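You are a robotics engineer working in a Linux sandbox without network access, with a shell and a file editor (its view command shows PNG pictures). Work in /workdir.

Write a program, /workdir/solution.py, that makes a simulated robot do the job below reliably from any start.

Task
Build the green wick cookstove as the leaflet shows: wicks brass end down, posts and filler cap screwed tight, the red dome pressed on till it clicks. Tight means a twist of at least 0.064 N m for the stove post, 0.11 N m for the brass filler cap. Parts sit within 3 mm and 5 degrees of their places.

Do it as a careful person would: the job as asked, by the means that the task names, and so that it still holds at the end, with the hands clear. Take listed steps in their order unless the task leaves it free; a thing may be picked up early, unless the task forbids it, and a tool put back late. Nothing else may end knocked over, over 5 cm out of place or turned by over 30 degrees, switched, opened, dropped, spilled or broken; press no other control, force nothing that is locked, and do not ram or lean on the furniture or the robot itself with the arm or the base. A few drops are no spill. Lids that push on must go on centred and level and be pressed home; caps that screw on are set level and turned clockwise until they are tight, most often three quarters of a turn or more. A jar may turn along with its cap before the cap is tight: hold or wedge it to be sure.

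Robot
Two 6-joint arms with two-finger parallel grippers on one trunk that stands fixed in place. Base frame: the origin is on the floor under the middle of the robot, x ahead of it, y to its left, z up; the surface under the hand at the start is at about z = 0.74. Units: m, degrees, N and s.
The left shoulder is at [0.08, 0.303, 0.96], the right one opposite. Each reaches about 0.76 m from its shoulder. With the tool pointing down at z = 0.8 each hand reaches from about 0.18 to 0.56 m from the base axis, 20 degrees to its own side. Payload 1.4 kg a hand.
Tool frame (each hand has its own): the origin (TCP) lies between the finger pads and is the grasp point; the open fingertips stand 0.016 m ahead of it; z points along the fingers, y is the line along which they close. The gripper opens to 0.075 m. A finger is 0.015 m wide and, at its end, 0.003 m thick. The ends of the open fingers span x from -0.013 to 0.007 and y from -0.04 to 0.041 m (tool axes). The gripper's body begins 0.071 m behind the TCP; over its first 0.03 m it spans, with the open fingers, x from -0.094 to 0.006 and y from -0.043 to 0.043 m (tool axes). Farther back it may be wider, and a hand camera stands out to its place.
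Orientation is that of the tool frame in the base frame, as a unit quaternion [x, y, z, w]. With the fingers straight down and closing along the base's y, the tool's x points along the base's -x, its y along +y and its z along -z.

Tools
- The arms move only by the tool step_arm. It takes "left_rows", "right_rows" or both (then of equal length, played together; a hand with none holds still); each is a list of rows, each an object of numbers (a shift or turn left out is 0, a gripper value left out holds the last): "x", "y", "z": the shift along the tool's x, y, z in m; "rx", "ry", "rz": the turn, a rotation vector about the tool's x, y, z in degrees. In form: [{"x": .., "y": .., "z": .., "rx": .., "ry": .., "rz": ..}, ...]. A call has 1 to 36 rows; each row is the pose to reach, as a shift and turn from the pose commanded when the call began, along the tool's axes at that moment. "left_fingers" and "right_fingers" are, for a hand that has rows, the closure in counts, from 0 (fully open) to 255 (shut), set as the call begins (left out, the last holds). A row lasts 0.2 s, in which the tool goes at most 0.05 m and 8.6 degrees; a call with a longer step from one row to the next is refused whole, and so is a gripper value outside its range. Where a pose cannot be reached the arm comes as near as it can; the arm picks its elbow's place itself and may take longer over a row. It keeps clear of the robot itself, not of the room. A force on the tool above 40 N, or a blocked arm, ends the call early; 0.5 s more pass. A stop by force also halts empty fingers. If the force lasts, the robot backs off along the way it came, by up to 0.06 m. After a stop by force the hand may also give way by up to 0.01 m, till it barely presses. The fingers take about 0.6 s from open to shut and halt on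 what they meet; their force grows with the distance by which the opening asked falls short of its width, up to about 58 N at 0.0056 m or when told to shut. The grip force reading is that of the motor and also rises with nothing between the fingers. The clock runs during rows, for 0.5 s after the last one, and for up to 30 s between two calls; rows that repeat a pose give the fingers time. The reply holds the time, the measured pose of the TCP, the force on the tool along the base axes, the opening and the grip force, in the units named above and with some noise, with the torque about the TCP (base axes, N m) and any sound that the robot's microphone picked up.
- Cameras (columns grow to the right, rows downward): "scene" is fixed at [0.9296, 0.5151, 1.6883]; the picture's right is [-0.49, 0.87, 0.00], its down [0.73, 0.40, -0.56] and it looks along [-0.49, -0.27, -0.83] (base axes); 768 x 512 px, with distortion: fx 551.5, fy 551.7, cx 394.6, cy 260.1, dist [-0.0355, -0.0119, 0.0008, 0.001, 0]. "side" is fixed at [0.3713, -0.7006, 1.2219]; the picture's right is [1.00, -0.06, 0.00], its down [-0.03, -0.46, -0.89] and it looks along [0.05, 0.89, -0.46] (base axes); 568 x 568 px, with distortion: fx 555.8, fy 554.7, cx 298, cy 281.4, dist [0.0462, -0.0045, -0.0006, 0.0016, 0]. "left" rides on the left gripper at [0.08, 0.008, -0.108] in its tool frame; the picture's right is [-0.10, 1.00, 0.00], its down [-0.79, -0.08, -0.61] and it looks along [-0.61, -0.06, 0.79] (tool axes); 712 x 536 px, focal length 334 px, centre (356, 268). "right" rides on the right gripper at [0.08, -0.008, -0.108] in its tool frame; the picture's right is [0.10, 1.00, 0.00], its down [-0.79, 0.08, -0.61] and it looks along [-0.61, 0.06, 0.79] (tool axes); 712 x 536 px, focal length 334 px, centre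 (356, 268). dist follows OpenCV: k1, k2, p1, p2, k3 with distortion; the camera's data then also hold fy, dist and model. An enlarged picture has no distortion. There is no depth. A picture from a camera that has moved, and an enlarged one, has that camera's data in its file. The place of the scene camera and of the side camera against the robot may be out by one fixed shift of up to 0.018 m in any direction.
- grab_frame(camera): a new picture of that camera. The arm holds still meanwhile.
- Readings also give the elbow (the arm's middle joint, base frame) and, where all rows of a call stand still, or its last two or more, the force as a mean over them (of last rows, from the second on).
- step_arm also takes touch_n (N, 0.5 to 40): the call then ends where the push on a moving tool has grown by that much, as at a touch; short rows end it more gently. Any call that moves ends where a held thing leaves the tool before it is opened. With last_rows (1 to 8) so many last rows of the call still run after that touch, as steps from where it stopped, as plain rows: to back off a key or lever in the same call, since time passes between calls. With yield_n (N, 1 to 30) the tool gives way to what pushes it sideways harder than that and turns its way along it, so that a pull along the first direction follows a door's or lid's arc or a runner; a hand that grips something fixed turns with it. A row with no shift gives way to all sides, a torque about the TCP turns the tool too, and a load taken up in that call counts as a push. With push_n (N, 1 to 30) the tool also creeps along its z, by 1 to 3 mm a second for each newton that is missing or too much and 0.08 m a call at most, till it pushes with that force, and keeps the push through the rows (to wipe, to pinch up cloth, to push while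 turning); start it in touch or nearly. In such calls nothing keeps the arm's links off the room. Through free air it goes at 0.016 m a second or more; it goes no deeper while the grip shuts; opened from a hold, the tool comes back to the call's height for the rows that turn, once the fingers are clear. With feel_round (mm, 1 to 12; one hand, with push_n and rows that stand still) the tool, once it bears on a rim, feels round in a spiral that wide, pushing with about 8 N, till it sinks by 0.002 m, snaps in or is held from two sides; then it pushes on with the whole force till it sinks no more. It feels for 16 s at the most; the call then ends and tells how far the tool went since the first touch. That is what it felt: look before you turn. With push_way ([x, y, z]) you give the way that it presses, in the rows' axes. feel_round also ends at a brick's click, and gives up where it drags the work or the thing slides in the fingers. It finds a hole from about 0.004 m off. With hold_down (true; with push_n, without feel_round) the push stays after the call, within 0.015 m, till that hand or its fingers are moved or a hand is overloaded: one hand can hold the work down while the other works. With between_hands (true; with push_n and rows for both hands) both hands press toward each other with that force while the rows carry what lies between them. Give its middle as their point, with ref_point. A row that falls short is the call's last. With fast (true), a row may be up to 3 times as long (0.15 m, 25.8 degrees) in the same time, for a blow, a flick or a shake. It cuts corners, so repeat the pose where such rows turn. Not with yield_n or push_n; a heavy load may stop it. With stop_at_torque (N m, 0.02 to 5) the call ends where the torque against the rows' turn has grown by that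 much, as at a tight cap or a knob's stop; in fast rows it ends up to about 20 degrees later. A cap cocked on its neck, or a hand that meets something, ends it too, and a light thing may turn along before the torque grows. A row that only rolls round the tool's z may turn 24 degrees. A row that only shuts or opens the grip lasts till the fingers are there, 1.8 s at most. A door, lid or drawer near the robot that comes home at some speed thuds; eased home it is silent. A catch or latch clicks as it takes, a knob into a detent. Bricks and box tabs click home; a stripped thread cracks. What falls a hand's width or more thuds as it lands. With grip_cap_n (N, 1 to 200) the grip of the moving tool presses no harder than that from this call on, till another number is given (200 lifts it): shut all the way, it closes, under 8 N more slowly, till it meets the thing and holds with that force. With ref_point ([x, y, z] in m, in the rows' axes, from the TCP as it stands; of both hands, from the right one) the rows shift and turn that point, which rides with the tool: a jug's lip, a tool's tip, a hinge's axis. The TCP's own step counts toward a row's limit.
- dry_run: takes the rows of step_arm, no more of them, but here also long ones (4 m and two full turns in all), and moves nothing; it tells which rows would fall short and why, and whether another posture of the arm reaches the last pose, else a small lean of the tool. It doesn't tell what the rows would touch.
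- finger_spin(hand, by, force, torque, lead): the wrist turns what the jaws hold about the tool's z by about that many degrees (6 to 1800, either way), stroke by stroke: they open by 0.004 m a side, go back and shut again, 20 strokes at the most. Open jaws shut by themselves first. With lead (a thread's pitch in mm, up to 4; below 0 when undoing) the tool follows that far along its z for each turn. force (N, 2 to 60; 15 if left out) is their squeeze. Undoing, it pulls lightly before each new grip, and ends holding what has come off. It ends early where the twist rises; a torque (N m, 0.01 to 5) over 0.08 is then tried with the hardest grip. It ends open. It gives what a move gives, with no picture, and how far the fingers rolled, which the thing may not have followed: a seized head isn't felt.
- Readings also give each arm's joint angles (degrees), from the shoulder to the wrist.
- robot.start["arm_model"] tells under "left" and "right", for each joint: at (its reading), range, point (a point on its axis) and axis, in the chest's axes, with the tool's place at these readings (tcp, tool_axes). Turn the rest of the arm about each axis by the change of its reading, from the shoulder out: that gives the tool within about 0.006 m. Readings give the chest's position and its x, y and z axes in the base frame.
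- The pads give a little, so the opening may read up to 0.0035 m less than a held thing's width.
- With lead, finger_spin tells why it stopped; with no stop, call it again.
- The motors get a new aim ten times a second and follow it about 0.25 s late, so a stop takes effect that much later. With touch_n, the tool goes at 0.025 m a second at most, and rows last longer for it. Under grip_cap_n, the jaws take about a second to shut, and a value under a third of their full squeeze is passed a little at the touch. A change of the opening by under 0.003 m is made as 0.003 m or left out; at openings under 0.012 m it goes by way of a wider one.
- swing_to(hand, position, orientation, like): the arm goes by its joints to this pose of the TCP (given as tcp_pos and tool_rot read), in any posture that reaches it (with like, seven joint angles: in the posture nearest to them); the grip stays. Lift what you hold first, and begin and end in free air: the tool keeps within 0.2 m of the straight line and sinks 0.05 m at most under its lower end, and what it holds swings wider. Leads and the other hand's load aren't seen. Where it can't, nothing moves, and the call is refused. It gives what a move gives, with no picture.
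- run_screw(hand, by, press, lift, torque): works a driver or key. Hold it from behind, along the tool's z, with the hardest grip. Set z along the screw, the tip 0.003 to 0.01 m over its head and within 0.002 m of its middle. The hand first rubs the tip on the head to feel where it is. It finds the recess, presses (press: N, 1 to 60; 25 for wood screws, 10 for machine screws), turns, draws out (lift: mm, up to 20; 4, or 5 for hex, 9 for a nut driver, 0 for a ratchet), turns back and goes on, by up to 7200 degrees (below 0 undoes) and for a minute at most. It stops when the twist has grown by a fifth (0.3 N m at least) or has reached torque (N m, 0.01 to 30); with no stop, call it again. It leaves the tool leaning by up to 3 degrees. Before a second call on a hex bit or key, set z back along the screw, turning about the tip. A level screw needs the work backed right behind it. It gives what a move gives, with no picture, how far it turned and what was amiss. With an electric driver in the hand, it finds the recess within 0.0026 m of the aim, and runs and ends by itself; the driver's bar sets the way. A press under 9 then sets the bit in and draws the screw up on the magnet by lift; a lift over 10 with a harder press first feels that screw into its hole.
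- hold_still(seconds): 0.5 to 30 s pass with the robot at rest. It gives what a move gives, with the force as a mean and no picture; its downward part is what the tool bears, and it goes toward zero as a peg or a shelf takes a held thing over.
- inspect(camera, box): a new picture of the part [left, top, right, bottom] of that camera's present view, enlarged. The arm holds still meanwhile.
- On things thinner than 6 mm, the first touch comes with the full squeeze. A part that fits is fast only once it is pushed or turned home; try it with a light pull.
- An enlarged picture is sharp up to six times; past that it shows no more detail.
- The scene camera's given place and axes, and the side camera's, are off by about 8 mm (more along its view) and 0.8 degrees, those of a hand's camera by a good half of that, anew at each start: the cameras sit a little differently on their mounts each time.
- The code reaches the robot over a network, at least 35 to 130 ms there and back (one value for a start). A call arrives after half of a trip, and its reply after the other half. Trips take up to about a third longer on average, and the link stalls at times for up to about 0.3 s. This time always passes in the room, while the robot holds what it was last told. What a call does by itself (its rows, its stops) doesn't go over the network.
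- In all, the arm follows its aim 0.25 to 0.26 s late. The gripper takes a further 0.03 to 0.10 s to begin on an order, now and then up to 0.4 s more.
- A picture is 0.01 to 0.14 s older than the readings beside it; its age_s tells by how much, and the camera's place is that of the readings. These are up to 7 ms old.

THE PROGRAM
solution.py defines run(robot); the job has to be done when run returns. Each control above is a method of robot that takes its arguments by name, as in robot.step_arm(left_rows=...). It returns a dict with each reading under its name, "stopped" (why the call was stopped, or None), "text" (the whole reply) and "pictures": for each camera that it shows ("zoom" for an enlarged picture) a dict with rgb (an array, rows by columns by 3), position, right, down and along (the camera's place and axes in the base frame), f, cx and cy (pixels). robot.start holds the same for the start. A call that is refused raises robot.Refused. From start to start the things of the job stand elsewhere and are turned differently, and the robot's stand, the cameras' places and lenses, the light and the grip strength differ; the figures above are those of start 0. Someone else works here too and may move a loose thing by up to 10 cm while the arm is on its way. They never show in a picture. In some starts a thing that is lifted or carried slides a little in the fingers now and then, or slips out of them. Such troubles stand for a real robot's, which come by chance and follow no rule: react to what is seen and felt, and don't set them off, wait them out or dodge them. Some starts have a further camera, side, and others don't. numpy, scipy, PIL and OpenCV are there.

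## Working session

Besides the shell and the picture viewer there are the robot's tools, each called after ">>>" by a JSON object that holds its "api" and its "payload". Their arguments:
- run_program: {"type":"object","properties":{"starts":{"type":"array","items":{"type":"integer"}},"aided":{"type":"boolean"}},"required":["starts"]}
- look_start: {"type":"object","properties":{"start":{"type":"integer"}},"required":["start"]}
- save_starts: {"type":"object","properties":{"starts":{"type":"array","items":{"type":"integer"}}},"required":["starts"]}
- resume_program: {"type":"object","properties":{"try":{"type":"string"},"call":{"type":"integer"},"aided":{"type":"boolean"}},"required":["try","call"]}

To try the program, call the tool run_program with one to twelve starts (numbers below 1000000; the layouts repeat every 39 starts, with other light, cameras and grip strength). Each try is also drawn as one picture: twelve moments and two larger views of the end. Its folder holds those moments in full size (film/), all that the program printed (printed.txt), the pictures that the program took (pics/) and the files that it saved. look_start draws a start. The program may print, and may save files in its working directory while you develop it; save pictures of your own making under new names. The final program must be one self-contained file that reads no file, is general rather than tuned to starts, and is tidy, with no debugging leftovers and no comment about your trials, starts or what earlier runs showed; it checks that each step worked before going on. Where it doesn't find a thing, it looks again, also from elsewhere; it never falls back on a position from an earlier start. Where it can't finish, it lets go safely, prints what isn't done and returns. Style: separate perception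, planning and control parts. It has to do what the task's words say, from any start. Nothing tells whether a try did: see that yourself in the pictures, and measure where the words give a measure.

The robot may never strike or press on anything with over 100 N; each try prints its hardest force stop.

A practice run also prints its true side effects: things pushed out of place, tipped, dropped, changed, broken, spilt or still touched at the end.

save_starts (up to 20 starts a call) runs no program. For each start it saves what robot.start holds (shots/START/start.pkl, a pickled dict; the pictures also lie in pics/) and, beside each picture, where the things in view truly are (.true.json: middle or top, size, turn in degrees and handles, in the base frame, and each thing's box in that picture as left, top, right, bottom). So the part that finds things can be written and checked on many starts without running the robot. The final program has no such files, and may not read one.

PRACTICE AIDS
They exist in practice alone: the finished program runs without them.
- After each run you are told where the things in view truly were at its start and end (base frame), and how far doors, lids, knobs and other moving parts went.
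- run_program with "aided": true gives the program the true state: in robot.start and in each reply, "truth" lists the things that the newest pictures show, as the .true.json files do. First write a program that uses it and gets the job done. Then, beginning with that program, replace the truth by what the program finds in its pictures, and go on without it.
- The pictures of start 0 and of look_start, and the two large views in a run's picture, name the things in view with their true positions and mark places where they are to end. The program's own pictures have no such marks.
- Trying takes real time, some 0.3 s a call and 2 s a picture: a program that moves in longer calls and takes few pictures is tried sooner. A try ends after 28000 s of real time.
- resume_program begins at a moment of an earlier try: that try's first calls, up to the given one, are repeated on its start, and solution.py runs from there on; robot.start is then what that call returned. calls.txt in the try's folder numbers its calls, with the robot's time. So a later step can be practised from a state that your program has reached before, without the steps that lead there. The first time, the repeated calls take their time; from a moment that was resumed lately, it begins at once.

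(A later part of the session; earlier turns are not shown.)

```bash
cd /workdir && cat src/job.py src/devrec.py src/exp0.py src/exp23.py && cat show.py
```

```text
from fitter import *
from contextlib import suppress


class Job:
    """Builds the stove in the leaflet's order."""
    AWKWARD = 3.0

    def __init__(self, robot):
        self.cell = Cell(robot)
        self.fitter = Fitter(self.cell)
        self.layout, self.seats, self.done = None, {}, []

    def free_seats(self, model):
        return [seat for seat in self.seats[model] if not any(part.seat is seat for part in self.cell.things(model))]

    def next_pair(self, model):
        """The next part of that kind and its seat: the part nearest to the arm on its side, and the seat farthest from it."""
        parts = [part for part in self.cell.things(model) if part not in self.done]
        shoulder = min((arm.kin.base for arm in self.cell.arms), key=lambda base: np.linalg.norm(base - parts[0].pose[:3, 3]))
        away = lambda frame: np.linalg.norm((frame.pose[:3, 3] - shoulder)[:2])
        return min(parts, key=away), max(self.free_seats(model), key=away)

    def to_do(self):
        every = [model for model, (places, _, _) in ASSEMBLY.items() for _ in places]
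        return every[len(self.done):]

    def stopover(self, part, spots, onward=lambda spot: 0.0):
        """The best of the spots to set a part down at, counting the onward cost from there, or None."""
        best = np.inf, None
        for spot in spots:
            if best[0] > 1.5:
                best = min(best, (self.fitter.plan(part, spot)[0] + onward(spot), spot), key=lambda option: option[0])
        return best[1]

    def clear_away(self, part, trail):
        """Moves a small part off the tank's trail."""
        seat = self.seats[part.model][0]
        spot = self.stopover(part, self.layout.spots(part, trail[-1] @ seat.local, seat.rise, trail))
        if spot is None:
            raise Trouble(f'there is no room for the {part.model.name}')
        debug('STAGE', part.model.name, spot.pose[:2, 3])
        self.fitter.move(part, spot)

    def draw_near(self, thing):
        """Tows the thing once, if that helps, or first clears a small part out of its way. Tells whether there was anything to do."""
        tow = self.layout.tow(thing, lambda apart: {arm.side: self.cell.reach(arm, apart) for arm in self.cell.arms})
        if tow is not None and tow.swept:
            self.clear_away(tow.swept[0], tow.poses)
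        elif tow is not None:
            debug('TOW', thing.model.name, tow.side, np.round(tow.grip.spots[0][:2]), round(np.degrees(np.arccos(-tow.hold[2, 2]))), [(t[:2, 3], round(bearing(t[:3, 0]))) for t in (tow.poses[0], tow.poses[-1])])
            self.fitter.tow(thing, tow)
        return tow is not None

    def arrange(self):
        """Brings the tank to where the arms work well on it."""
        tank = self.cell.tank
        for _ in range(10):
            if not self.fitter.persist(tank, lambda: self.draw_near(tank)):
                break

    def tow_ring(self):
        """Tows the pot ring nearer while it is awkward to take and there is a way to do so."""
        ring = self.cell.things(RING)[0]
        for _ in range(3):
            if self.fitter.plan(ring, self.seats[RING][0])[0] < self.AWKWARD or not self.fitter.persist(ring, lambda: self.draw_near(ring)):
                break

    def fetch(self, part, seat):
        """Brings a part nearer if it is awkward to take to its seat in one go. A post stops over on another stud."""
        direct = self.fitter.plan(part, seat)[0]
        if direct > self.AWKWARD and part.model is not WICK:
            onward = lambda spot: self.fitter.plan(part, seat, spot)[0]
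            spots = self.free_seats(POST) if part.model is POST else self.layout.spots(part, seat.pose, seat.rise)
            spot = self.stopover(part, spots, onward)
            if spot is not None and onward(spot) < direct - 1.5:
                debug('STAGE', part.model.name, spot.pose[:2, 3])
                self.fitter.move(part, spot)

    def if_possible(self, step, *arguments):
        """Does a step that only makes the job easier. If it fails, the job goes on without it."""
        try:
            step(*arguments)
        except Trouble:
            self.clear_hands()

    def assemble(self):
        for model in self.to_do():
            debug('checkpoint', model.name, self)
            if model in (POST, RING):
                self.if_possible(self.tow_ring)
            part, seat = self.next_pair(model)
            self.if_possible(self.fetch, part, seat)
            self.fitter.fit(part, seat)
            self.done.append(part)
            debug('truth', model.name)

    def set_aside(self, arm):
        """Puts down what the hand still holds: where it was taken from, or on a free spot of the table."""
        part = arm.load
        for seat in [part.seat] + self.layout.spots(part, part.pose, 0.03):
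            with suppress(Trouble):
                if arm.load is part:
                    self.fitter.place(arm, seat)

    def clear_hands(self):
        """Leaves both hands empty, open and clear of the work."""
        for arm in self.cell.arms:
            if arm.load is not None and arm.load.model is not TANK and arm.holds():
                self.set_aside(arm)
            with suppress(Trouble):
                if arm.grip is not None:
                    arm.open(arm.grip.opening)
                    arm.lift(0.05)
                self.cell.park(arm)

    def run(self):
        try:
            self.cell.survey()
            self.layout = Layout(self.cell.eyes.things)
            self.seats = {model: seats_on(self.cell.tank, model) for model in ASSEMBLY}
            debug('checkpoint', 'arrange', self)
            self.if_possible(self.arrange)
            self.assemble()
        except Exception as trouble:
            debug('exception', trouble)
            print(f'Stopped because {trouble}. Not done:', ', '.join(model.name for model in self.to_do()))
        self.clear_hands()


def run(robot):
    Job(robot).run()
import pickle as _pickle, time as _time, traceback as _tb
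np.set_printoptions(precision=2, suppress=True, linewidth=220)
U = np.r_[[1e3] * 3, [57.3] * 3]
REC = None
T0 = _time.time()
_DEV = open('dev.txt', 'w')


def dev(*a):
    print(*a, file=_DEV, flush=True)


class Recorder:
    """Development only: logs every call."""
    def __init__(self, robot):
        global REC
        REC = self
        self._r = robot
        self.start = robot.start
        self.Refused = robot.Refused
        self.log = []
        self.n = 0
        self.truth = robot.start.get('truth', [])
        with open('start.pkl', 'wb') as f: _pickle.dump(robot.start, f)

    def __getattr__(self, name):
        if name.startswith('_'): raise AttributeError(name)
        f = getattr(self._r, name)
        def call(**kw):
            r = f(**kw)
            self.n += 1
            self.truth = r.get('truth', self.truth)
            self.log.append((name, kw, {k: v for k, v in r.items() if k != 'pictures'},
                             {c: {k: v for k, v in p.items() if k != 'rgb'} for c, p in r.get('pictures', {}).items()}))
            return r
        return call

    def note(self, tag, data):
        self.log.append(('note', tag, data, None))

    def save(self):
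        with open('log.pkl', 'wb') as f:
            _pickle.dump(self.log, f)


def extra(A):
    return [l for l in A.text.split('\n') if not l.startswith(('left_', 'right_', 'chest', 'clock', 'left joints', 'right joints'))]


def debug(tag, *a):
    n = '[%d %.0f %.0f]' % (REC.n, _time.process_time(), _time.time() - T0) if REC else ''
    if tag == 'observe':
        thing, view, fit = a
        t = inv(view.camera) @ thing.pose
        dev(n, 'obs', thing.model.name, 'f%.0f' % view.picture.f, 'score %.2f n%d' % (fit.score, fit.count), offset(t, fit.pose) * U)
        if REC: REC.note('observe', dict(n=REC.n, name=thing.model.name, expect=t, fit=fit.pose, score=fit.score, camera=view.camera, screens=[s[1] for s in view.screens]))
    elif tag == 'fingers':
        dev(n, 'fingers %.2f' % a[2].score, a[2].pose[:3, 3] * 1e3)
    elif tag == 'search':
        dev(n, 'search', a[0].name, ' | '.join('%.2f %.2f (%.0f %.0f)' % (o[0], r[1], *r[2][:2, 3] * 1e3) for o, r in zip(a[1], a[2])))
    elif tag == 'travel':
        if a[2] is None:
            dev(n, 'NO ROUTE', a[0].side, a[0].pose[:3, 3], a[1][:3, 3])
            if REC: checkpoint('noroute', (a[3], a[0], a[1]), 'nr_')
    elif tag == 'arm':
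        A, t = a[1], a[2] if len(a) > 2 else None
        dev(n, a[0], 'w%.1f' % (A.width * 1e3), 'F', A.force, 'T', A.torque, '' if t is None else np.r_[A.pose[:3, 3] - t[:3, 3], rotvec(A.pose[:3, :3] @ t[:3, :3].T)] * U, A.stopped or '', extra(A) or '')
    elif tag == 'rel':
        A, seat = a[1], a[2]; p = A.load.pose
        dev(n, a[0], 'miss', np.r_[p[:3, 3] - seat.pose[:3, 3], p[:2, 2]] * U[:5], 'F', A.force, 'w%.1f' % (A.width * 1e3), (A.stopped or '')[:60], extra(A) or '')
    elif tag == 'exception':
        dev(n, 'EXCEPTION', _tb.format_exc())
    elif tag == 'checkpoint':
        if REC: checkpoint(a[0], a[1])
    elif tag == 'truth':
        if REC and REC.truth: dev(n, 'truth', [(t['name'], t['centre'], t['yaw'], t['tilt']) for t in REC.truth if 'tank' in t['name'] or a[0].split()[-1] in t['name'] and t['centre'][2] > 0.79 and a[0] != 'wick'])
    else:
        dev(n, tag, *a)


def checkpoint(name, state, stem='ck_'):
    """Development only: saves the program's state, to resume from this call."""
    class P(_pickle.Pickler):
        def persistent_id(self, o):
            if o is REC: return 'robot'
            if isinstance(o, Model): return 'model:' + o.name
            if isinstance(o, Grip): return 'grip:' + next(m.name for m, g in GRIPS.items() if g is o)
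            if isinstance(o, type) and globals().get(o.__name__) is o and o.__module__ == Cell.__module__: return 'class:' + o.__name__
    with open(stem + '%d.pkl' % REC.n, 'wb') as f: P(f).dump((REC.n, state))
    dev('CHECKPOINT', name, REC.n)


def restore(path):
    models = {m.name: m for m in globals().values() if isinstance(m, Model)}
    class Un(_pickle.Unpickler):
        def persistent_load(self, k):
            return REC if k == 'robot' else models[k[6:]] if k[:6] == 'model:' else GRIPS[models[k[5:]]] if k[:5] == 'grip:' else globals()[k[6:]]
    n, state = Un(open(path, 'rb')).load()
    if REC: REC.n = n
    return state
def run(robot):
    robot = Recorder(robot)
    try:
        test(robot)
    except Exception:
        _tb.print_exc(file=__import__('sys').stdout)
    finally:
        robot.save()


def test(robot):
    Job(robot).run()
def test(robot):
    job = Job(robot)
    Job.to_do = lambda self: [INNER, OUTER, POST, SHIELD][len(self.done):]
    Fitter.tighten = lambda *a: None
    Job.arrange = lambda *a: None
    job.run()
# show.py RUN n1 n2 ... : draws the fits of the pictures of the looks that ended at these calls
from dv import *
from parts import *
import parts
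M={m.name:m for m in vars(parts).values() if isinstance(m,Model)}
run=sys.argv[1]; log=pickle.load(open(run+'/log.pkl','rb')); files={}
for f in glob.glob(run+'/pics/*.json'):
    d=json.load(open(f)); files[(tuple(d['position']),tuple(d['along']),d['f'],d['cx'],d['age_s'])]=f.replace('.json','.png')
O=[]; last={}
for n,k,r,p in log:
    if p:
        d=list(p.values())[0]; last[k['camera']]=(d,files.get((tuple(d['position']),tuple(d['along']),d['f'],d['cx'],d['age_s'])))
    if n=='note' and k=='observe': O.append(dict(r,file=min(last.values(),key=lambda x:np.linalg.norm(x[0]['position']-r['camera'][:3,3]))[1]))
ims=[]
for n in sys.argv[2:]:
    A=[o for o in O if o['n']==int(n)]
    for f in sorted({o['file'] for o in A}):
        L=[o for o in A if o['file']==f]; p=Picture(loadpic(f))
        ims.append(draw(p,[visible_edges(p,M[o['name']].solids,o['fit'],[(M[u['name']].solids,u['fit']) for u in L if u is not o],gap=5) for o in L],1))
        print(n,f,[(o['name'],round(float(o['score']),2)) for o in L])
w=min(2,len(ims)); ims+=[0*ims[0]]*(-len(ims)%w)
Image.fromarray(np.vstack([np.hstack(ims[i:i+w]) for i in range(0,len(ims),w)])).save('v/m.png')
```

```bash
cd /workdir && ls runs | tail -12 && awk -F'[][ ]' '$2>=660' runs/035_start65/dev.txt | cut -c1-200 | head -170
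```

```text
030_start6
030_start9
031_start12
031_start6
032_start12
032_start6
033_start12
033_start33
034_start43
034_start70
035_start109
035_start65
CHECKPOINT arrange 30
CHECKPOINT red dome 136
CHECKPOINT filler cap 211
CHECKPOINT wick 301
CHECKPOINT wick 334
CHECKPOINT wick 362
CHECKPOINT wick 390
CHECKPOINT wick 419
CHECKPOINT wick 448
CHECKPOINT wick 477
CHECKPOINT wick 507
CHECKPOINT inner sleeve 569
CHECKPOINT flame spreader 598
CHECKPOINT outer sleeve 628
[660 162 1428] obs tank f774 score 0.92 n28 [ 0.6  -0.03  0.86  0.03 -0.19  0.  ]
[660 162 1428] obs tank f1201 score 0.64 n355 [0.26 0.13 0.1  0.06 0.08 0.02]
[660 163 1428] obs outer sleeve f774 score 0.78 n406 [ 2.03  1.79 -0.34 -0.27 -0.18 -0.01]
[660 163 1428] obs outer sleeve f1201 score 0.70 n359 [-0.65  1.41 -0.26  0.21 -0.22  0.  ]
[660 163 1428] SEATED outer sleeve True [ 1.71 -0.67  0.35]
CHECKPOINT post 660
[660 163 1429] TOW pot ring right [-81.  47.] 27 [(array([ 0.65, -0.1 ]), 7), (array([ 0.6 , -0.09]), 12)]
[664 164 1442] obs pot ring f743 score 0.69 n671 [ 1.88 -3.63 -2.1  -0.3   0.42 -0.61]
[667 164 1447] obs pot ring f687 score 0.73 n522 [-1.19 -0.22 -0.37 -0.04  0.06  0.01]
[672 164 1452] at grip w26.1 F [-1.5 -2.1 -0.3] T [ 0.02 -0.02  0.03] [ 0.48  0.42 -0.74  0.09 -0.08 -0.09]  
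[673 164 1454] gripped w4.6 F [-0.6 -0.1  0.9] T [-0.03 -0.1  -0.01] [ 0.77  0.1  -0.35  0.05 -0.13 -0.21]  
[674 164 1459] towed w4.6 F [4.1 1.3 1.1] T [-0.06  0.16  0.05] [ 0.65  1.02 -1.41  0.29 -0.23 -0.03]  
[679 165 1467] search pot ring 0.72 0.82 (611 -76)
[679 165 1467] FOUND AGAIN pot ring [611.33 -76.  ] [605.27 -94.89]
[679 165 1467] TOWED [12.8  16.33  0.    0.    0.   11.37] [ 0.61 -0.08] 24
[679 165 1467] TOW pot ring right [-81.  47.] 19 [(array([ 0.61, -0.08]), 24), (array([ 0.59, -0.07]), 28)]
[682 166 1475] obs pot ring f752 score 0.71 n655 [-1.85 -0.66 -2.24 -0.08  0.52 -0.  ]
[685 166 1480] obs pot ring f677 score 0.70 n477 [-0.71 -0.19 -0.57 -0.03  0.09 -0.03]
[689 166 1484] at grip w25.5 F [-0.8  0.   0.3] T [0.   0.01 0.  ] [ 0.23 -0.27 -0.12 -0.12 -0.21 -0.2 ]  
[690 166 1486] gripped w4.6 F [-1.4 -2.1 -0.4] T [-0.06 -0.16  0.  ] [ 1.6  -0.01 -0.77 -0.07 -0.42 -0.01]  
[691 166 1489] towed w4.6 F [2.7 1.4 2.2] T [-0.07  0.08 -0.04] [ 3.03  1.93 -1.05  0.22 -0.56 -0.12]  
[696 166 1498] search pot ring 0.73 0.82 (591 -111)
[696 166 1498] FOUND AGAIN pot ring [ 590.52 -110.51] [594.04 -70.28]
[696 166 1498] TOWED [-19.73 -33.12   0.     0.     0.   -24.31] [ 0.59 -0.11] 4
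[696 168 1500] PLAN post left 1.47 32 -39
[699 169 1510] obs post block f764 score 0.80 n128 [ 1.85  0.56 -1.93 -0.55  0.59 -0.26]
[699 169 1510] obs post f764 score 0.87 n134 [-2.4   1.58  1.17  0.68  0.6  -0.13]
[703 169 1516] obs post f729 score 0.84 n164 [ 0.13  2.03  4.14  0.12  0.17 -0.09]
[709 169 1523] at grip w26.1 F [ 0.7 -1.   0.8] T [ 0.01 -0.03  0.  ] [ 0.32  0.54 -1.36  0.11  0.02  0.15]  
[710 169 1526] gripped w12.8 F [-2.1  1.2  0.3] T [-0.02  0.    0.01] [-0.66  1.53 -2.    0.18  0.28  0.05]  
[713 169 1533] obs post f468 score 0.96 n73 [-0.37 -2.24 -0.64 -0.67  0.52  0.07]
[713 169 1533] held [-1.6  -3.63  1.74 -0.96  0.58  0.01]
[717 170 1552] obs tank f334 score 0.81 n65 [ 1.12  0.94 -1.64 -0.2  -0.13  0.12]
[717 170 1552] obs tank f476 score 0.71 n257 [ 0.11  1.5   1.54  0.35  0.1  -0.32]
[717 171 1553] obs post f334 score 0.98 n52 [ 0.63 -0.18 -0.91  0.24 -0.12  0.03]
[717 171 1553] obs post f476 score 0.88 n19 [ 4.55  1.26  0.46  0.52 -1.21  0.06]
[718 171 1557] drop 33.1 miss [-1.54  0.65 34.23  0.12 -0.01] F [-0.2  0.6  0.2] w12.8  
[719 171 1559] drop 10.5 miss [-1.85 -0.95 23.13  0.75  0.38] F [-0.7 -0.3 -0.2] w12.8  
[720 171 1561] drop 4.4 miss [ 0.14 -0.55 18.21  0.42  0.39] F [ 1.5 -0.4 -0.3] w12.8  
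[722 172 1564] obs tank f334 score 0.79 n89 [-0.15  1.42  0.98  0.24 -0.17  0.56]
[722 172 1564] obs tank f758 score 0.79 n160 [ 0.54 -0.31  0.14 -0.08  0.01 -0.  ]
[722 172 1564] obs post f334 score 0.94 n53 [ 0.08 -1.99 -0.65 -0.8   0.35  0.01]
[722 172 1564] obs post f758 score 0.00 n0 [ 0.16  0.01  0.35 -0.05 -0.15 -0.  ]
[723 172 1566] drop 2.4 miss [-0.73 -1.37 13.8   0.56  0.67] F [-0.2 -0.3 -1. ] w12.8  
[724 172 1568] drop 0.5 miss [-1.37 -0.88 13.28  0.66  0.64] F [ 1.1  0.1 -1.1] w12.8  
[725 172 1569] drop 0.5 miss [-0.57 -0.04 13.32  0.44  0.25] F [-0.7  0.2 -1.7] w12.8  
[726 172 1571] drop 2.4 miss [ 0.98  0.18 11.03  0.07  0.38] F [-0.5 -1.8  0.3] w12.8  
[727 172 1573] drop 2.4 miss [ 0.47 -0.55  9.23  0.09  0.46] F [-1.9  0.  -0.3] w12.8  
[728 172 1576] drop 2.4 miss [ 0.6  -0.12  7.34  0.08  0.46] F [ 1.5 -0.4  0.6] w12.8  
[729 172 1579] drop 5.7 miss [ 0.01 -0.58  1.78  0.29  0.21] F [-4.7  1.4  0.5] w12.8  
[730 172 1582] drop 1.5 miss [-0.2  -0.18  1.74  0.44  0.3 ] F [-0.5  1.   5.7] w12.8  
[732 173 1585] obs tank f334 score 0.75 n94 [-1.03  0.16 -0.13 -0.02  0.05  0.01]
[732 173 1585] obs tank f581 score 0.70 n310 [ 0.18  0.41 -0.04  0.06  0.02  0.09]
[732 173 1585] obs post f334 score 0.91 n46 [-1.47 -3.49 -0.39 -1.91  0.77 -0.01]
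[732 173 1585] obs post f581 score 0.00 n0 [ 0.99  2.4   0.32  1.34 -0.51  0.  ]
[732 173 1585] on thread? miss [ 2.72 -1.99  1.23 -0.89  0.93] F [-0.5  1.   5.7] w12.8  
[732 173 1585] HOP post -0.2
[733 173 1592] drop 0.0 miss [ 3.75 -1.12  1.88 -0.57  0.68] F [0.2 0.5 3.5] w12.8  
[736 174 1602] obs tank f334 score 0.86 n61 [-0.81  0.21 -0.37  0.14 -0.09  1.6 ]
[736 174 1602] obs tank f515 score 0.70 n283 [-1.58  0.28  0.07  0.14  0.03 -0.22]
[736 174 1603] obs post f334 score 0.98 n53 [-0.69 -1.43 -0.64 -0.66  0.18 -0.01]
[736 174 1603] obs post f515 score 0.83 n8 [ 4.    3.21  0.71  1.73 -1.2   0.04]
[737 174 1606] drop 5.2 miss [-1.57 -0.34 33.66  0.78  0.27] F [ 1.4 -1.5  0. ] w12.8  
[738 174 1607] drop 9.9 miss [ 0.01 -0.18 25.3   0.17  0.3 ] F [-0.6  0.1 -1.3] w12.8  
[739 174 1608] drop 6.6 miss [ 0.55 -0.18 20.03  0.2   0.26] F [ 0.4 -0.4  0. ] w12.8  
[741 175 1611] obs tank f334 score 0.76 n88 [-0.84  0.35  0.69 -0.1  -0.01  0.63]
[741 175 1611] obs tank f755 score 0.80 n159 [ 0.36 -0.58  0.22 -0.07 -0.02  0.05]
[741 175 1611] obs post f334 score 0.94 n53 [ 0.28 -0.75 -1.51 -0.22  0.25 -0.  ]
[741 175 1611] obs post f755 score 0.00 n0 [ 0.2   0.18  0.73  0.09 -0.17  0.  ]
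[742 175 1613] drop 2.4 miss [ 0.42 -1.   16.1   0.12  0.44] F [-0.7 -1.  -0.5] w12.8  
[743 175 1614] drop 2.4 miss [ 0.63 -0.81 14.53  0.02  0.47] F [0.1 0.1 0.6] w12.8  
[744 175 1616] drop 0.5 miss [ 1.45  0.67 13.33  0.24  0.13] F [-1.6  0.7  0. ] w12.8  
[745 175 1617] drop 0.5 miss [ 0.35  0.65 12.    0.38  0.23] F [ 0.6 -0.5 -0.6] w12.8  
[746 175 1619] drop 2.4 miss [ 2.08 -0.86 11.63 -0.16  0.45] F [0.9 0.2 4.1] w12.8  
[748 175 1623] obs tank f334 score 0.79 n89 [-0.34 -1.02  0.93 -0.25 -0.03 -0.03]
[748 175 1623] obs tank f787 score 0.81 n161 [ 0.03 -0.3   0.09 -0.02  0.05 -0.02]
[748 175 1623] obs post f334 score 0.93 n54 [-0.4   1.31 -1.47  0.72 -0.    0.01]
[748 175 1623] obs post f787 score 0.00 n0 [-0.44 -1.51  0.8  -0.89  0.25 -0.  ]
[749 175 1629] drop 0.4 miss [ 0.37 -1.13  8.17  0.72  0.58] F [-2.2 -0.1 -0.6] w12.8  
[750 175 1632] drop 6.6 miss [ 0.18 -1.41  3.45  0.44  0.75] F [ 0.8 -0.8 -0.4] w12.8  
[751 175 1635] drop 1.8 miss [ 0.2  -0.79  2.    0.27  0.46] F [ 0.3 -1.   2.5] w12.8  
[752 175 1638] drop 1.5 miss [ 0.63 -1.03  1.54  0.08  0.56] F [-2.3  1.   4.4] w12.8  
[754 176 1641] obs tank f334 score 0.76 n95 [-1.02  0.09  0.31  0.02  0.04 -0.01]
[754 176 1641] obs tank f580 score 0.70 n311 [-0.24  0.32 -0.19  0.06  0.01  0.25]
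[754 176 1641] obs post f334 score 0.92 n48 [-1.15 -3.34 -0.63 -1.76  0.54 -0.01]
[754 176 1641] obs post f580 score 0.00 n0 [ 0.69  2.29  0.48  1.25 -0.33  0.  ]
[754 176 1641] on thread? miss [ 3.64 -2.6   0.54 -1.09  1.01] F [-2.3  1.   4.4] w12.8  
[754 176 1641] HOP post 0.0
[755 176 1648] drop 0.0 miss [ 3.18 -0.62  0.74 -0.64  0.12] F [-0.7  0.8  1.1] w12.8  
[758 177 1657] obs tank f334 score 0.85 n60 [-1.96  0.09 -0.28  0.23 -0.14  1.95]
[758 177 1657] obs tank f506 score 0.68 n283 [-1.18  0.27 -0.03  0.06 -0.   -0.21]
[758 177 1658] obs post f334 score 0.98 n54 [-1.96 -2.86 -0.68 -1.31  0.91 -0.01]
[758 177 1658] obs post f506 score 0.82 n9 [ 4.17  1.51  0.68  0.81 -1.24  0.  ]
[759 177 1662] drop 8.8 miss [-0.4  -0.61 35.64  0.07  0.02] F [ 1.2 -0.3 -0.5] w12.8  
[760 177 1663] drop 11.9 miss [ 0.6  -0.45 25.18  0.07  0.55] F [-0.1 -0.6  0.2] w12.8  
[761 177 1664] drop 6.5 miss [-0.42  0.44 18.73  0.5   0.17] F [0.1 0.6 0. ] w12.8  
[763 178 1667] obs tank f334 score 0.80 n87 [-0.49 -0.5   0.91 -0.26 -0.05  0.57]
[763 178 1667] obs tank f758 score 0.80 n163 [ 0.23 -0.31  0.13 -0.01  0.01  0.13]
[763 178 1667] obs post f334 score 0.93 n54 [-0.32 -0.6  -1.37 -0.21  0.34 -0.01]
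[763 178 1667] obs post f758 score 0.00 n0 [ 0.22  0.29  0.66  0.15 -0.16  0.  ]
[764 178 1669] drop 2.4 miss [-0.13 -0.55 15.21  0.49  0.52] F [ 0.1  0.4 -0.7] w12.8  
[765 178 1670] drop 2.4 miss [ 0.37 -0.55 12.89  0.16  0.53] F [ 0.5 -0.2 -0.8] w12.8  
[766 178 1672] drop 2.4 miss [ 0.57 -0.7  10.32  0.05  0.56] F [ 0.5  0.6 -0.8] w12.8  
[767 178 1673] drop 2.4 miss [0.53 0.23 7.94 0.34 0.47] F [-2.4  0.3 -1.3] w12.8  
[768 178 1676] drop 6.3 miss [-0.17 -0.11  1.91  0.51  0.33] F [-1.5  0.5  1.3] w12.8  
[769 178 1678] drop 1.5 miss [-0.29 -0.65  1.75  0.29  0.31] F [-0.3  0.3  6.5] w12.8  
[771 178 1682] obs tank f334 score 0.77 n96 [-1.07 -0.16  1.07 -0.08  0.11 -0.01]
[771 178 1682] obs tank f578 score 0.71 n313 [ 0.1   0.03 -0.14  0.03  0.01  0.02]
[771 178 1682] obs post f334 score 0.92 n47 [-1.34 -3.64 -0.77 -1.94  0.73 -0.02]
[771 178 1682] obs post f578 score 0.00 n0 [ 0.94  2.62  0.63  1.45 -0.51  0.01]
[771 178 1682] on thread? miss [ 3.53 -2.5   0.2  -1.19  0.94] F [-0.3  0.3  6.5] w12.8  
[771 178 1682] HOP post 0.2
[772 178 1687] drop 0.0 miss [ 4.53 -1.47  0.39 -1.01  0.58] F [ 1.1 -0.2  4.1] w12.8  
[775 179 1698] obs tank f334 score 0.86 n60 [-0.44  0.78 -0.66  0.26 -0.18  1.27]
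[775 179 1698] obs tank f504 score 0.72 n275 [-0.8   0.2   0.01  0.04 -0.01 -0.1 ]
[775 180 1699] obs post f334 score 0.97 n55 [-0.65 -1.25 -0.64 -0.41  0.13 -0.  ]
[775 180 1699] obs post f504 score 0.85 n11 [ 3.88  0.61  0.66  0.32 -0.82 -0.03]
[776 180 1702] drop 10.2 miss [-0.66 -0.79 34.49  0.33  0.13] F [ 1.9 -0.4 -0.9] w12.8  
[777 180 1703] drop 10.8 miss [-0.33 -0.55 25.65  0.33  0.48] F [ 0.9 -0.7  0.1] w12.8  
[778 180 1704] drop 6.9 miss [ 0.81  0.31 18.6   0.32  0.08] F [-1.3  0.4 -0.4] w12.8  
[780 180 1707] obs tank f334 score 0.77 n90 [-0.42  0.58  0.51 -0.18 -0.06  0.31]
[780 180 1707] obs tank f762 score 0.81 n159 [ 0.19 -0.55  0.14 -0.07  0.01  0.09]
[780 180 1707] obs post f334 score 0.90 n56 [ 0.46 -0.97 -1.35 -0.3   0.21 -0.04]
[780 180 1707] obs post f762 score 0.00 n0 [ 0.15  0.15  0.63  0.09 -0.1  -0.  ]
[781 180 1709] drop 2.4 miss [-0.3   0.14 15.05  0.47  0.25] F [ 0.4 -1.3  0. ] w12.8  
[782 180 1710] drop 2.4 miss [-0.16 -0.04 13.25  0.47  0.25] F [ 0.2 -1.1 -0.2] w12.8  
[783 180 1712] drop 2.4 miss [ 0.88  0.54 11.15 -0.19  0.58] F [1.1 0.5 3.4] w12.8  
[785 181 1716] obs tank f334 score 0.76 n91 [-0.57  0.17  0.83 -0.12  0.    0.05]
[785 181 1716] obs tank f787 score 0.83 n166 [-0.01 -0.22  0.1  -0.08  0.01  0.03]
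[785 181 1716] obs post f334 score 0.91 n56 [ 0.09 -0.31 -1.36 -0.01  0.15 -0.02]
[785 181 1716] obs post f787 score 0.00 n0 [ 0.02 -0.32  0.7  -0.21 -0.02 -0.  ]
[786 181 1723] drop 0.4 miss [ 1.37 -2.48 10.16  0.08  0.73] F [ 0.9 -0.4  3. ] w12.8  
[787 181 1727] drop 0.4 miss [ 2.13 -2.33  9.93 -0.19  0.77] F [-0.8  0.8  0.7] w12.8  
[788 181 1729] drop 2.4 miss [ 2.05 -1.76  9.52 -0.14  0.62] F [-1.6  0.7  3.5] w12.8  
[788 181 1729] HOP post 0.1
[789 181 1733] drop 0.0 miss [2.83 1.18 9.44 0.04 0.27] F [-1.  -0.5  3.3] w12.8  
[792 182 1741] obs tank f334 score 0.84 n67 [ 1.25  0.72 -0.08  0.11 -0.23 -0.07]
[792 182 1741] obs tank f508 score 0.71 n274 [ 0.25  0.4   0.    0.1  -0.   -0.22]
[792 182 1742] obs post f334 score 0.96 n56 [-0.57 -1.2  -0.88 -0.25  0.07 -0.01]
[792 182 1742] obs post f508 score 0.79 n10 [ 3.37  1.39  0.76  1.04 -1.11 -0.05]
[793 182 1745] drop 7.0 miss [-2.58  2.24 34.14  0.85 -0.38] F [ 0.8  0.5 -1.1] w12.8  
[794 182 1746] drop 10.4 miss [ 0.66  1.24 25.19  0.26  0.11] F [ 0.7 -0.9  0.8] w12.8  
[795 182 1747] drop 6.5 miss [-0.59  0.   19.45  0.37  0.37] F [-0.7 -1.   0.3] w12.8  
[797 183 1751] obs tank f334 score 0.80 n86 [ 0.55  0.71  0.42 -0.1  -0.12  0.84]
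[797 183 1751] obs tank f755 score 0.82 n161 [ 0.2  -0.47  0.04 -0.06  0.01  0.09]
[797 183 1751] obs post f334 score 0.92 n56 [ 0.15 -1.55 -1.34 -0.55  0.38 -0.05]
[797 183 1751] obs post f755 score 0.00 n0 [ 0.22  0.26  0.65  0.13 -0.16  0.  ]
[798 183 1752] drop 2.4 miss [-0.52 -0.97 16.09  0.45  0.5 ] F [-0.4  0.1 -1.3] w12.8  
[799 183 1753] drop 2.4 miss [-0.08 -0.87 12.96  0.11  0.5 ] F [ 0.9 -0.5 -1.2] w12.8  
[800 183 1754] drop 0.5 miss [ 1.08  0.27 12.92  0.25  0.32] F [-1.5  0.1 -0.1] w12.8  
[801 183 1756] drop 0.5 miss [ 0.99  0.   12.92  0.25  0.32] F [-1.2  0.3 -1.2] w12.8  
[802 183 1758] drop 2.4 miss [-0.28  0.52 10.89  0.44  0.27] F [0.1 0.2 3.9] w12.8  
[804 183 1762] obs tank f334 score 0.78 n90 [-0.66 -0.22  0.75 -0.12  0.05  0.01]
[804 183 1762] obs tank f785 score 0.82 n168 [ 0.02 -0.23  0.06 -0.06  0.02  0.03]
[804 183 1762] obs post f334 score 0.91 n56 [-0.29 -0.73 -1.36 -0.3   0.18 -0.01]
[804 183 1762] obs post f785 score 0.00 n0 [ 0.2  0.4  0.7  0.2 -0.1 -0. ]
```

```bash
cd /workdir && python show.py runs/035_start65 722 732 && ls runs/035_start65 | head -30
```

```text
722 runs/035_start65/pics/771_left.png [('tank', 0.79), ('post', 0.94)]
722 runs/035_start65/pics/772_zoom.png [('tank', 0.79), ('post', 0.0)]
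732 runs/035_start65/pics/781_left.png [('tank', 0.75), ('post', 0.91)]
732 runs/035_start65/pics/782_zoom.png [('tank', 0.7), ('post', 0.0)]
calls.txt
ck_136.pkl
ck_211.pkl
ck_30.pkl
ck_301.pkl
ck_334.pkl
ck_362.pkl
ck_390.pkl
ck_419.pkl
ck_448.pkl
ck_477.pkl
ck_507.pkl
ck_569.pkl
ck_598.pkl
ck_628.pkl
ck_660.pkl
dev.txt
film
film.png
log.pkl
pics
printed.txt
solution.py
start.pkl
```

View /workdir/v/m.png

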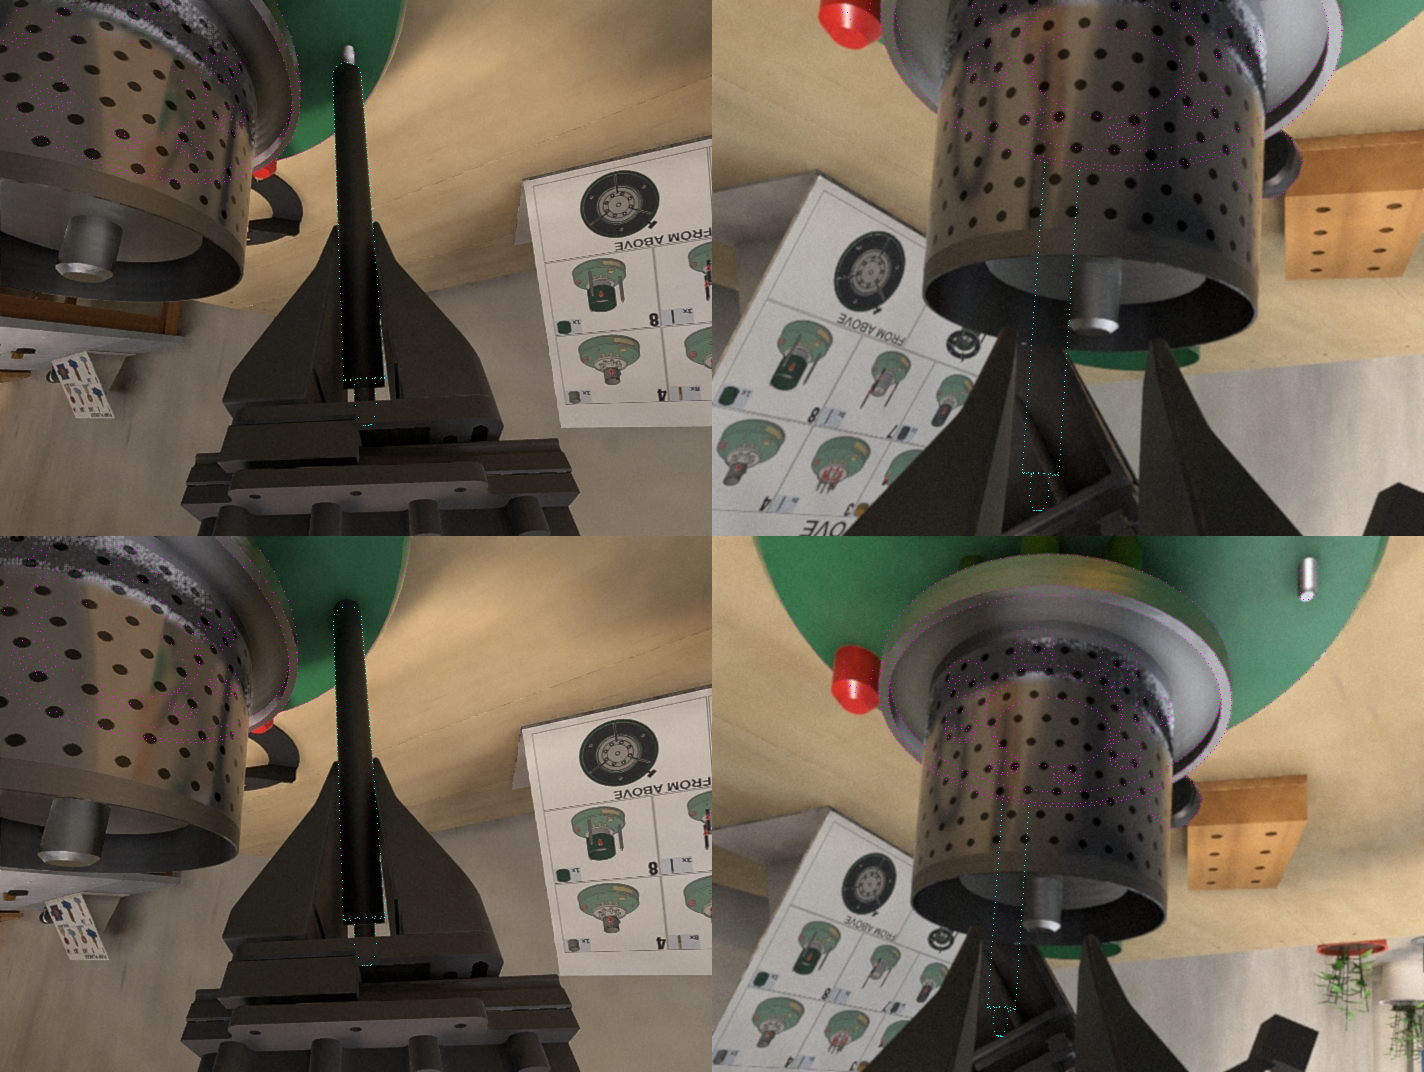

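```bash
cd /workdir && cat src/shapes.py && sed -n 1,40p src/finding.py && cat ed.py build.py
```

```text
from kin import *
from scipy.spatial import ConvexHull
from copy import copy

MM = 1e-3

# How the colour (r, g, b) steps when going from outside a thing's outline into it.
ANY, DARK, GREEN, WHITE, BRASS, RED = ((0, 0, 0), (-1, -1, -1), (-1, 1, 0), (0, 0, 1), (1, 0.3, -1.3), (1, -1, 0))


class Edges:
    """Points on edges, with the edge's direction, the way out of the thing, a weight and a colour step."""
    FIELDS = ('point', 'along', 'out', 'weight', 'step')

    def __init__(self, point, along, out, weight, step):
        n = len(point)
        self.point = np.reshape(point, (n, 3))
        self.along, self.out, self.step = (np.broadcast_to(np.asarray(v, float), (n, 3)) for v in (along, out, step))
        self.weight = np.broadcast_to(np.asarray(weight, float), (n,))

    def __getitem__(self, keep):
        return Edges(*(getattr(self, f)[keep] for f in self.FIELDS))

    def __len__(self):
        return len(self.point)

    def moved(self, t):
        r = t[:3, :3].T
        return Edges(apply(t, self.point), self.along @ r, self.out @ r, self.weight, self.step)

    @classmethod
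    def join(cls, many):
        many = list(many) or [Edges(np.zeros((0, 3)), UP, UP, 0, ANY)]
        return cls(*(np.concatenate([getattr(e, f) for e in many]) for f in cls.FIELDS))


def line_edges(a, b, out, weight, step, gap):
    n = int(np.linalg.norm(b - a) / gap)
    share = ((np.arange(n) + 0.5) / max(n, 1))[:, None]
    return Edges(a + share * (b - a), unit(b - a), out, weight, step)


class Lathe:
    """A solid turned about an upright axis. The profile holds (radius, height, weight of that edge) in mm and
    runs with the solid on its left. A weight below 0 counts only where the edge is part of the outline."""

    def __init__(self, profile, step=ANY, at=(0, 0), sides=1.0, solid=True):
        profile = np.array(profile, float)
        self.rz, self.weight = profile[:, :2] * MM, profile[:, 2]
        self.at, self.step, self.sides, self.solid = np.array([at[0], at[1], 0.0]) * MM, np.array(step, float), sides, solid
        run = np.diff(self.rz, axis=0)
        self.normal = np.c_[run[:, 1], -run[:, 0]] / np.linalg.norm(run, axis=1)[:, None]
        self.level = np.sum(self.normal * self.rz[:-1], axis=1)

    def shifted(self, shift):
        other = copy(self)
        other.at = self.at + np.asarray(shift) * MM
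        return other

    def edges(self, eye, gap):
        e = eye - self.at
        found = []
        for i, ((r, z), weight) in enumerate(zip(self.rz, self.weight)):
            if weight == 0 or r == 0:
                continue
            n = int(np.clip(2 * np.pi * r / gap, 10, 160))
            a = (np.arange(n) + 0.5) * 2 * np.pi / n
            radial = np.c_[np.cos(a), np.sin(a), np.zeros(n)]
            pair = [(i - 1) % len(self.normal), i % len(self.normal)]
            facing = [self.normal[k, 0] * (radial @ e) + self.normal[k, 1] * e[2] > self.level[k] for k in pair]
            outline = facing[0] != facing[1]
            out = self.normal[pair].sum(axis=0)
            ring = Edges(self.at + r * radial + z * UP, radial[:, [1, 0, 2]] * [-1, 1, 0], out[0] * radial + out[1] * UP,
                         abs(weight), outline[:, None] * self.step)
            found.append(ring[outline | (facing[0] & (weight > 0))])
        for k, (nr, nz) in enumerate(self.normal):
            cosine = (self.level[k] - nz * e[2]) / (nr * np.hypot(e[0], e[1]) + 1e-12)
            if self.sides and nr > 0.5 and abs(cosine) < 1:
                for a in np.arctan2(e[1], e[0]) + np.arccos(cosine) * np.array([-1, 1]):
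                    radial = np.array([np.cos(a), np.sin(a), 0.0])
                    ends = [self.at + r * radial + z * UP for r, z in self.rz[k:k + 2]]
                    found.append(line_edges(*ends, nr * radial + nz * UP, self.sides, self.step, gap))
        return found

    def hides(self, eye, points):
        hidden = np.zeros(len(points), bool)
        if not self.solid:
            return hidden
        p = points - self.at
        d = eye - points
        d = d / np.linalg.norm(d, axis=1)[:, None]
        aa, bb, cc = d[:, 0] ** 2 + d[:, 1] ** 2, p[:, 0] * d[:, 0] + p[:, 1] * d[:, 1], p[:, 0] ** 2 + p[:, 1] ** 2
        near = np.flatnonzero(cc - np.minimum(bb, 0) ** 2 / (aa + 1e-12) < (self.rz[:, 0].max() + 1e-6) ** 2)
        if len(near) == 0:
            return hidden
        aa, bb, cc, pz, dz = (v[near, None] for v in (aa, bb, cc, p[:, 2], d[:, 2]))
        nr, nz = self.normal.T
        k0, k1 = self.level - nz * pz, nz * dz
        a, b, c = nr ** 2 * aa - k1 ** 2, nr ** 2 * bb + k0 * k1, nr ** 2 * cc - k0 ** 2
        spread = np.where(nr == 0, 0.0, b * b - a * c)
        run = np.diff(self.rz, axis=0)
        for sign in (-1, 1):
            t = (-b + sign * np.sqrt(np.abs(spread))) / (a + 1e-18)
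            dr, dh = np.sqrt(np.abs(aa * t * t + 2 * bb * t + cc)) - self.rz[:-1, 0], pz + t * dz - self.rz[:-1, 1]
            share = (dr * run[:, 0] + dh * run[:, 1]) / np.sum(run ** 2, axis=1)
            hit = (spread >= 0) & (t > 0.7 * MM) & (share >= 0) & (share <= 1) & (np.abs(dr * nr + dh * nz) < 1e-5)
            hidden[near] |= hit.any(axis=1)
        return hidden


class Spot(Lathe):
    """A flat round patch, such as the mouth of a hole, whose colour steps all round."""

    def __init__(self, radius, height, step, at=(0, 0), weight=1.0):
        super().__init__([(radius, height - 0.1, 0), (radius, height, weight), (0, height, 0)], step, at, 0, False)

    def edges(self, eye, gap):
        return [Edges(e.point, e.along, (e.point - self.at) * [1, 1, 0], e.weight, self.step) for e in super().edges(eye, gap)]


class Hull:
    """A convex solid given by its corners in mm."""

    def __init__(self, corners, step=ANY, weight=1.0, crease=0.0):
        self.corners = np.array(corners, float) * MM
        self.step, self.weight, self.crease = np.array(step, float), weight, crease
        hull = ConvexHull(self.corners)
        self.planes = hull.equations
        self.lines = [(np.intersect1d(hull.simplices[i], hull.simplices[k]), i, k)
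                      for i, around in enumerate(hull.neighbors) for k in around
                      if i < k and self.planes[i, :3] @ self.planes[k, :3] < 0.9999]

    def edges(self, eye, gap):
        facing = self.planes[:, :3] @ eye + self.planes[:, 3] > 0
        found = []
        for ends, i, k in self.lines:
            outline = facing[i] != facing[k]
            weight = self.weight if outline else self.crease * facing[i]
            if weight:
                found.append(line_edges(*self.corners[ends], self.planes[i, :3] + self.planes[k, :3], weight, self.step * outline, gap))
        return found

    def hides(self, eye, points):
        d = eye - points
        rate = d / np.linalg.norm(d, axis=1)[:, None] @ self.planes[:, :3].T
        t = -(points @ self.planes[:, :3].T + self.planes[:, 3]) / np.where(rate == 0, 1e-12, rate)
        enter, leave = np.where(rate < 0, t, 0).max(axis=1), np.where(rate >= 0, t, np.inf).min(axis=1)
        return (leave > enter + 0.7 * MM) & (enter < np.linalg.norm(d, axis=1))


class Wire:
    """A chain of straight outline edges (corners in mm) that hides nothing."""

    def __init__(self, corners, out, step):
        self.corners, self.out, self.step = np.array(corners, float) * MM, np.array(out, float), step

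    def edges(self, eye, gap):
        return [line_edges(a, b, self.out, 1.0, self.step, gap / 2) for a, b in zip(self.corners, self.corners[1:])]

    def hides(self, eye, points):
        return np.zeros(len(points), bool)


def box(x, y, z, turn=0.0, **style):
    return Hull([rot_z(turn) @ [a, b, c] for a in x for b in y for c in z], **style)


def polar(radius, degrees):
    return radius * np.array([np.cos(np.radians(degrees)), np.sin(np.radians(degrees))])


def hidden_by(bodies, eye, points):
    """Which points lie behind any of the bodies, each given as (solids, pose)."""
    hidden = np.zeros(len(points), bool)
    for solids, t in bodies:
        back = inv(t)
        e, p = apply(back, eye), apply(back, points)
        for solid in solids:
            hidden |= solid.hides(e, p)
    return hidden
from belief import *
from parts import *

CELL = 2 * MM


def ramp(value, low, high):
    return np.clip((value - low) / (high - low), 0, 1)


def circle(radius, count=48):
    """Points round a circle (mm), each with the direction of its normal (degrees)."""
    return [(*polar(radius, a), a) for a in np.arange(count) * 360 / count]


def rectangle(length, width):
    return ([(x, side * width / 2, 90) for x in np.linspace(-0.45, 0.45, 14) * length for side in (-1, 1)]
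            + [(side * length / 2, y, 0) for y in np.linspace(-0.4, 0.4, 8) * width for side in (-1, 1)])


# Colours go by brightness, redness and blueness against the table's, all as logarithms.
COLOURS = {'green': lambda l, r, b: ramp(-r, 0.2, 0.4),
           'red': lambda l, r, b: ramp(r, 0.35, 0.6) * ramp(b, -0.1, 0.05),
           'brass': lambda l, r, b: ramp(-b, 0.1, 0.4) * ramp(r, -0.25, -0.1),
           'wood': lambda l, r, b: ramp(r, 0.07, 0.17) * ramp(-b, -0.1, 0.0),
           'black': lambda l, r, b: ramp(b - l, 0.3, 0.8) * ramp(r, -0.4, -0.25),
           'steel': lambda l, r, b: ramp(b, 0.03, 0.15) * ramp(r, -0.35, -0.22) * ramp(l, -0.8, -0.5),
           'dull': lambda l, r, b: ramp(-l, 0.0, 0.35) * ramp(r, -0.3, -0.15) * ramp(-b, -0.25, -0.15),
           'table': lambda l, r, b: ramp(-np.hypot(r, b), -0.16, -0.08) * ramp(-abs(l), -0.7, -0.4)}


class Mark:
    """What gives a thing away from above: a level outline at some height (mm), its colour inside and the table round it."""

    def __init__(self, height, outline, colour, inside, around, turns=(0,)):
        self.height, self.colour, self.turns = height * MM, colour, turns
        self.outline, self.inside, self.around = (np.array(points, float) for points in (outline, inside, around))


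MARKS = {TANK: Mark(52, circle(111), 'green', circle(100), circle(135)),
def sub(f,a,b,n=1):
    f='/workdir/src/'+f.replace('src/','').replace('.py','')+'.py'; s=open(f).read(); assert s.count(a)>=1,(f,a); open(f,'w').write(s.replace(a,b) if n==0 else s.replace(a,b,n))
def swap(f,start,end,new):
    """replaces from the line starting with `start` up to (not including) the one starting with `end`"""
    f='/workdir/src/'+f.replace('src/','').replace('.py','')+'.py'; s=open(f).read(); i=s.index(start); j=len(s) if end is None else s.index(end,i+len(start)); open(f,'w').write(s[:i]+new+s[j:])
import sys,re,os
CORE=[n for n in 'head kin shapes parts vision belief finding room planning staging arm eyes work fitter job'.split() if os.path.exists(f'src/{n}.py')]
PARTS=dict(kin="Geometry",vision="Perception",room="Planning",arm="Control")
def build(extra=(),core=CORE,strip=False):
    imports=[]; body=[]; head=''
    for n in list(core)+list(extra):
        s=open(f'src/{n}.py').read()
        if n=='head': head=s; continue
        keep=[]
        for l in s.split('\n'):
            if re.match(r'from \w+ import \*',l): continue
            if re.match(r'(import |from \S+ import )',l):
                if l not in imports: imports.append(l)
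                continue
            keep.append(l)
        if not extra and strip: keep=[l for l in keep if not l.strip().startswith('debug(')]
        title=PARTS.get(n)
        body.append(('# %s %s\n\n'%(title,'-'*(117-len(title))) if title else '')+'\n'.join(keep).strip('\n'))
    imports.sort(key=lambda l:(l.startswith('from'),l))
    return head+'\n'.join(imports)+'\n\n\n'+'\n\n\n'.join(body)+'\n'
if __name__=='__main__':
    open('solution.py','w').write(build(sys.argv[1:],strip=True)); os.system('python -m py_compile solution.py && wc -l solution.py')
```

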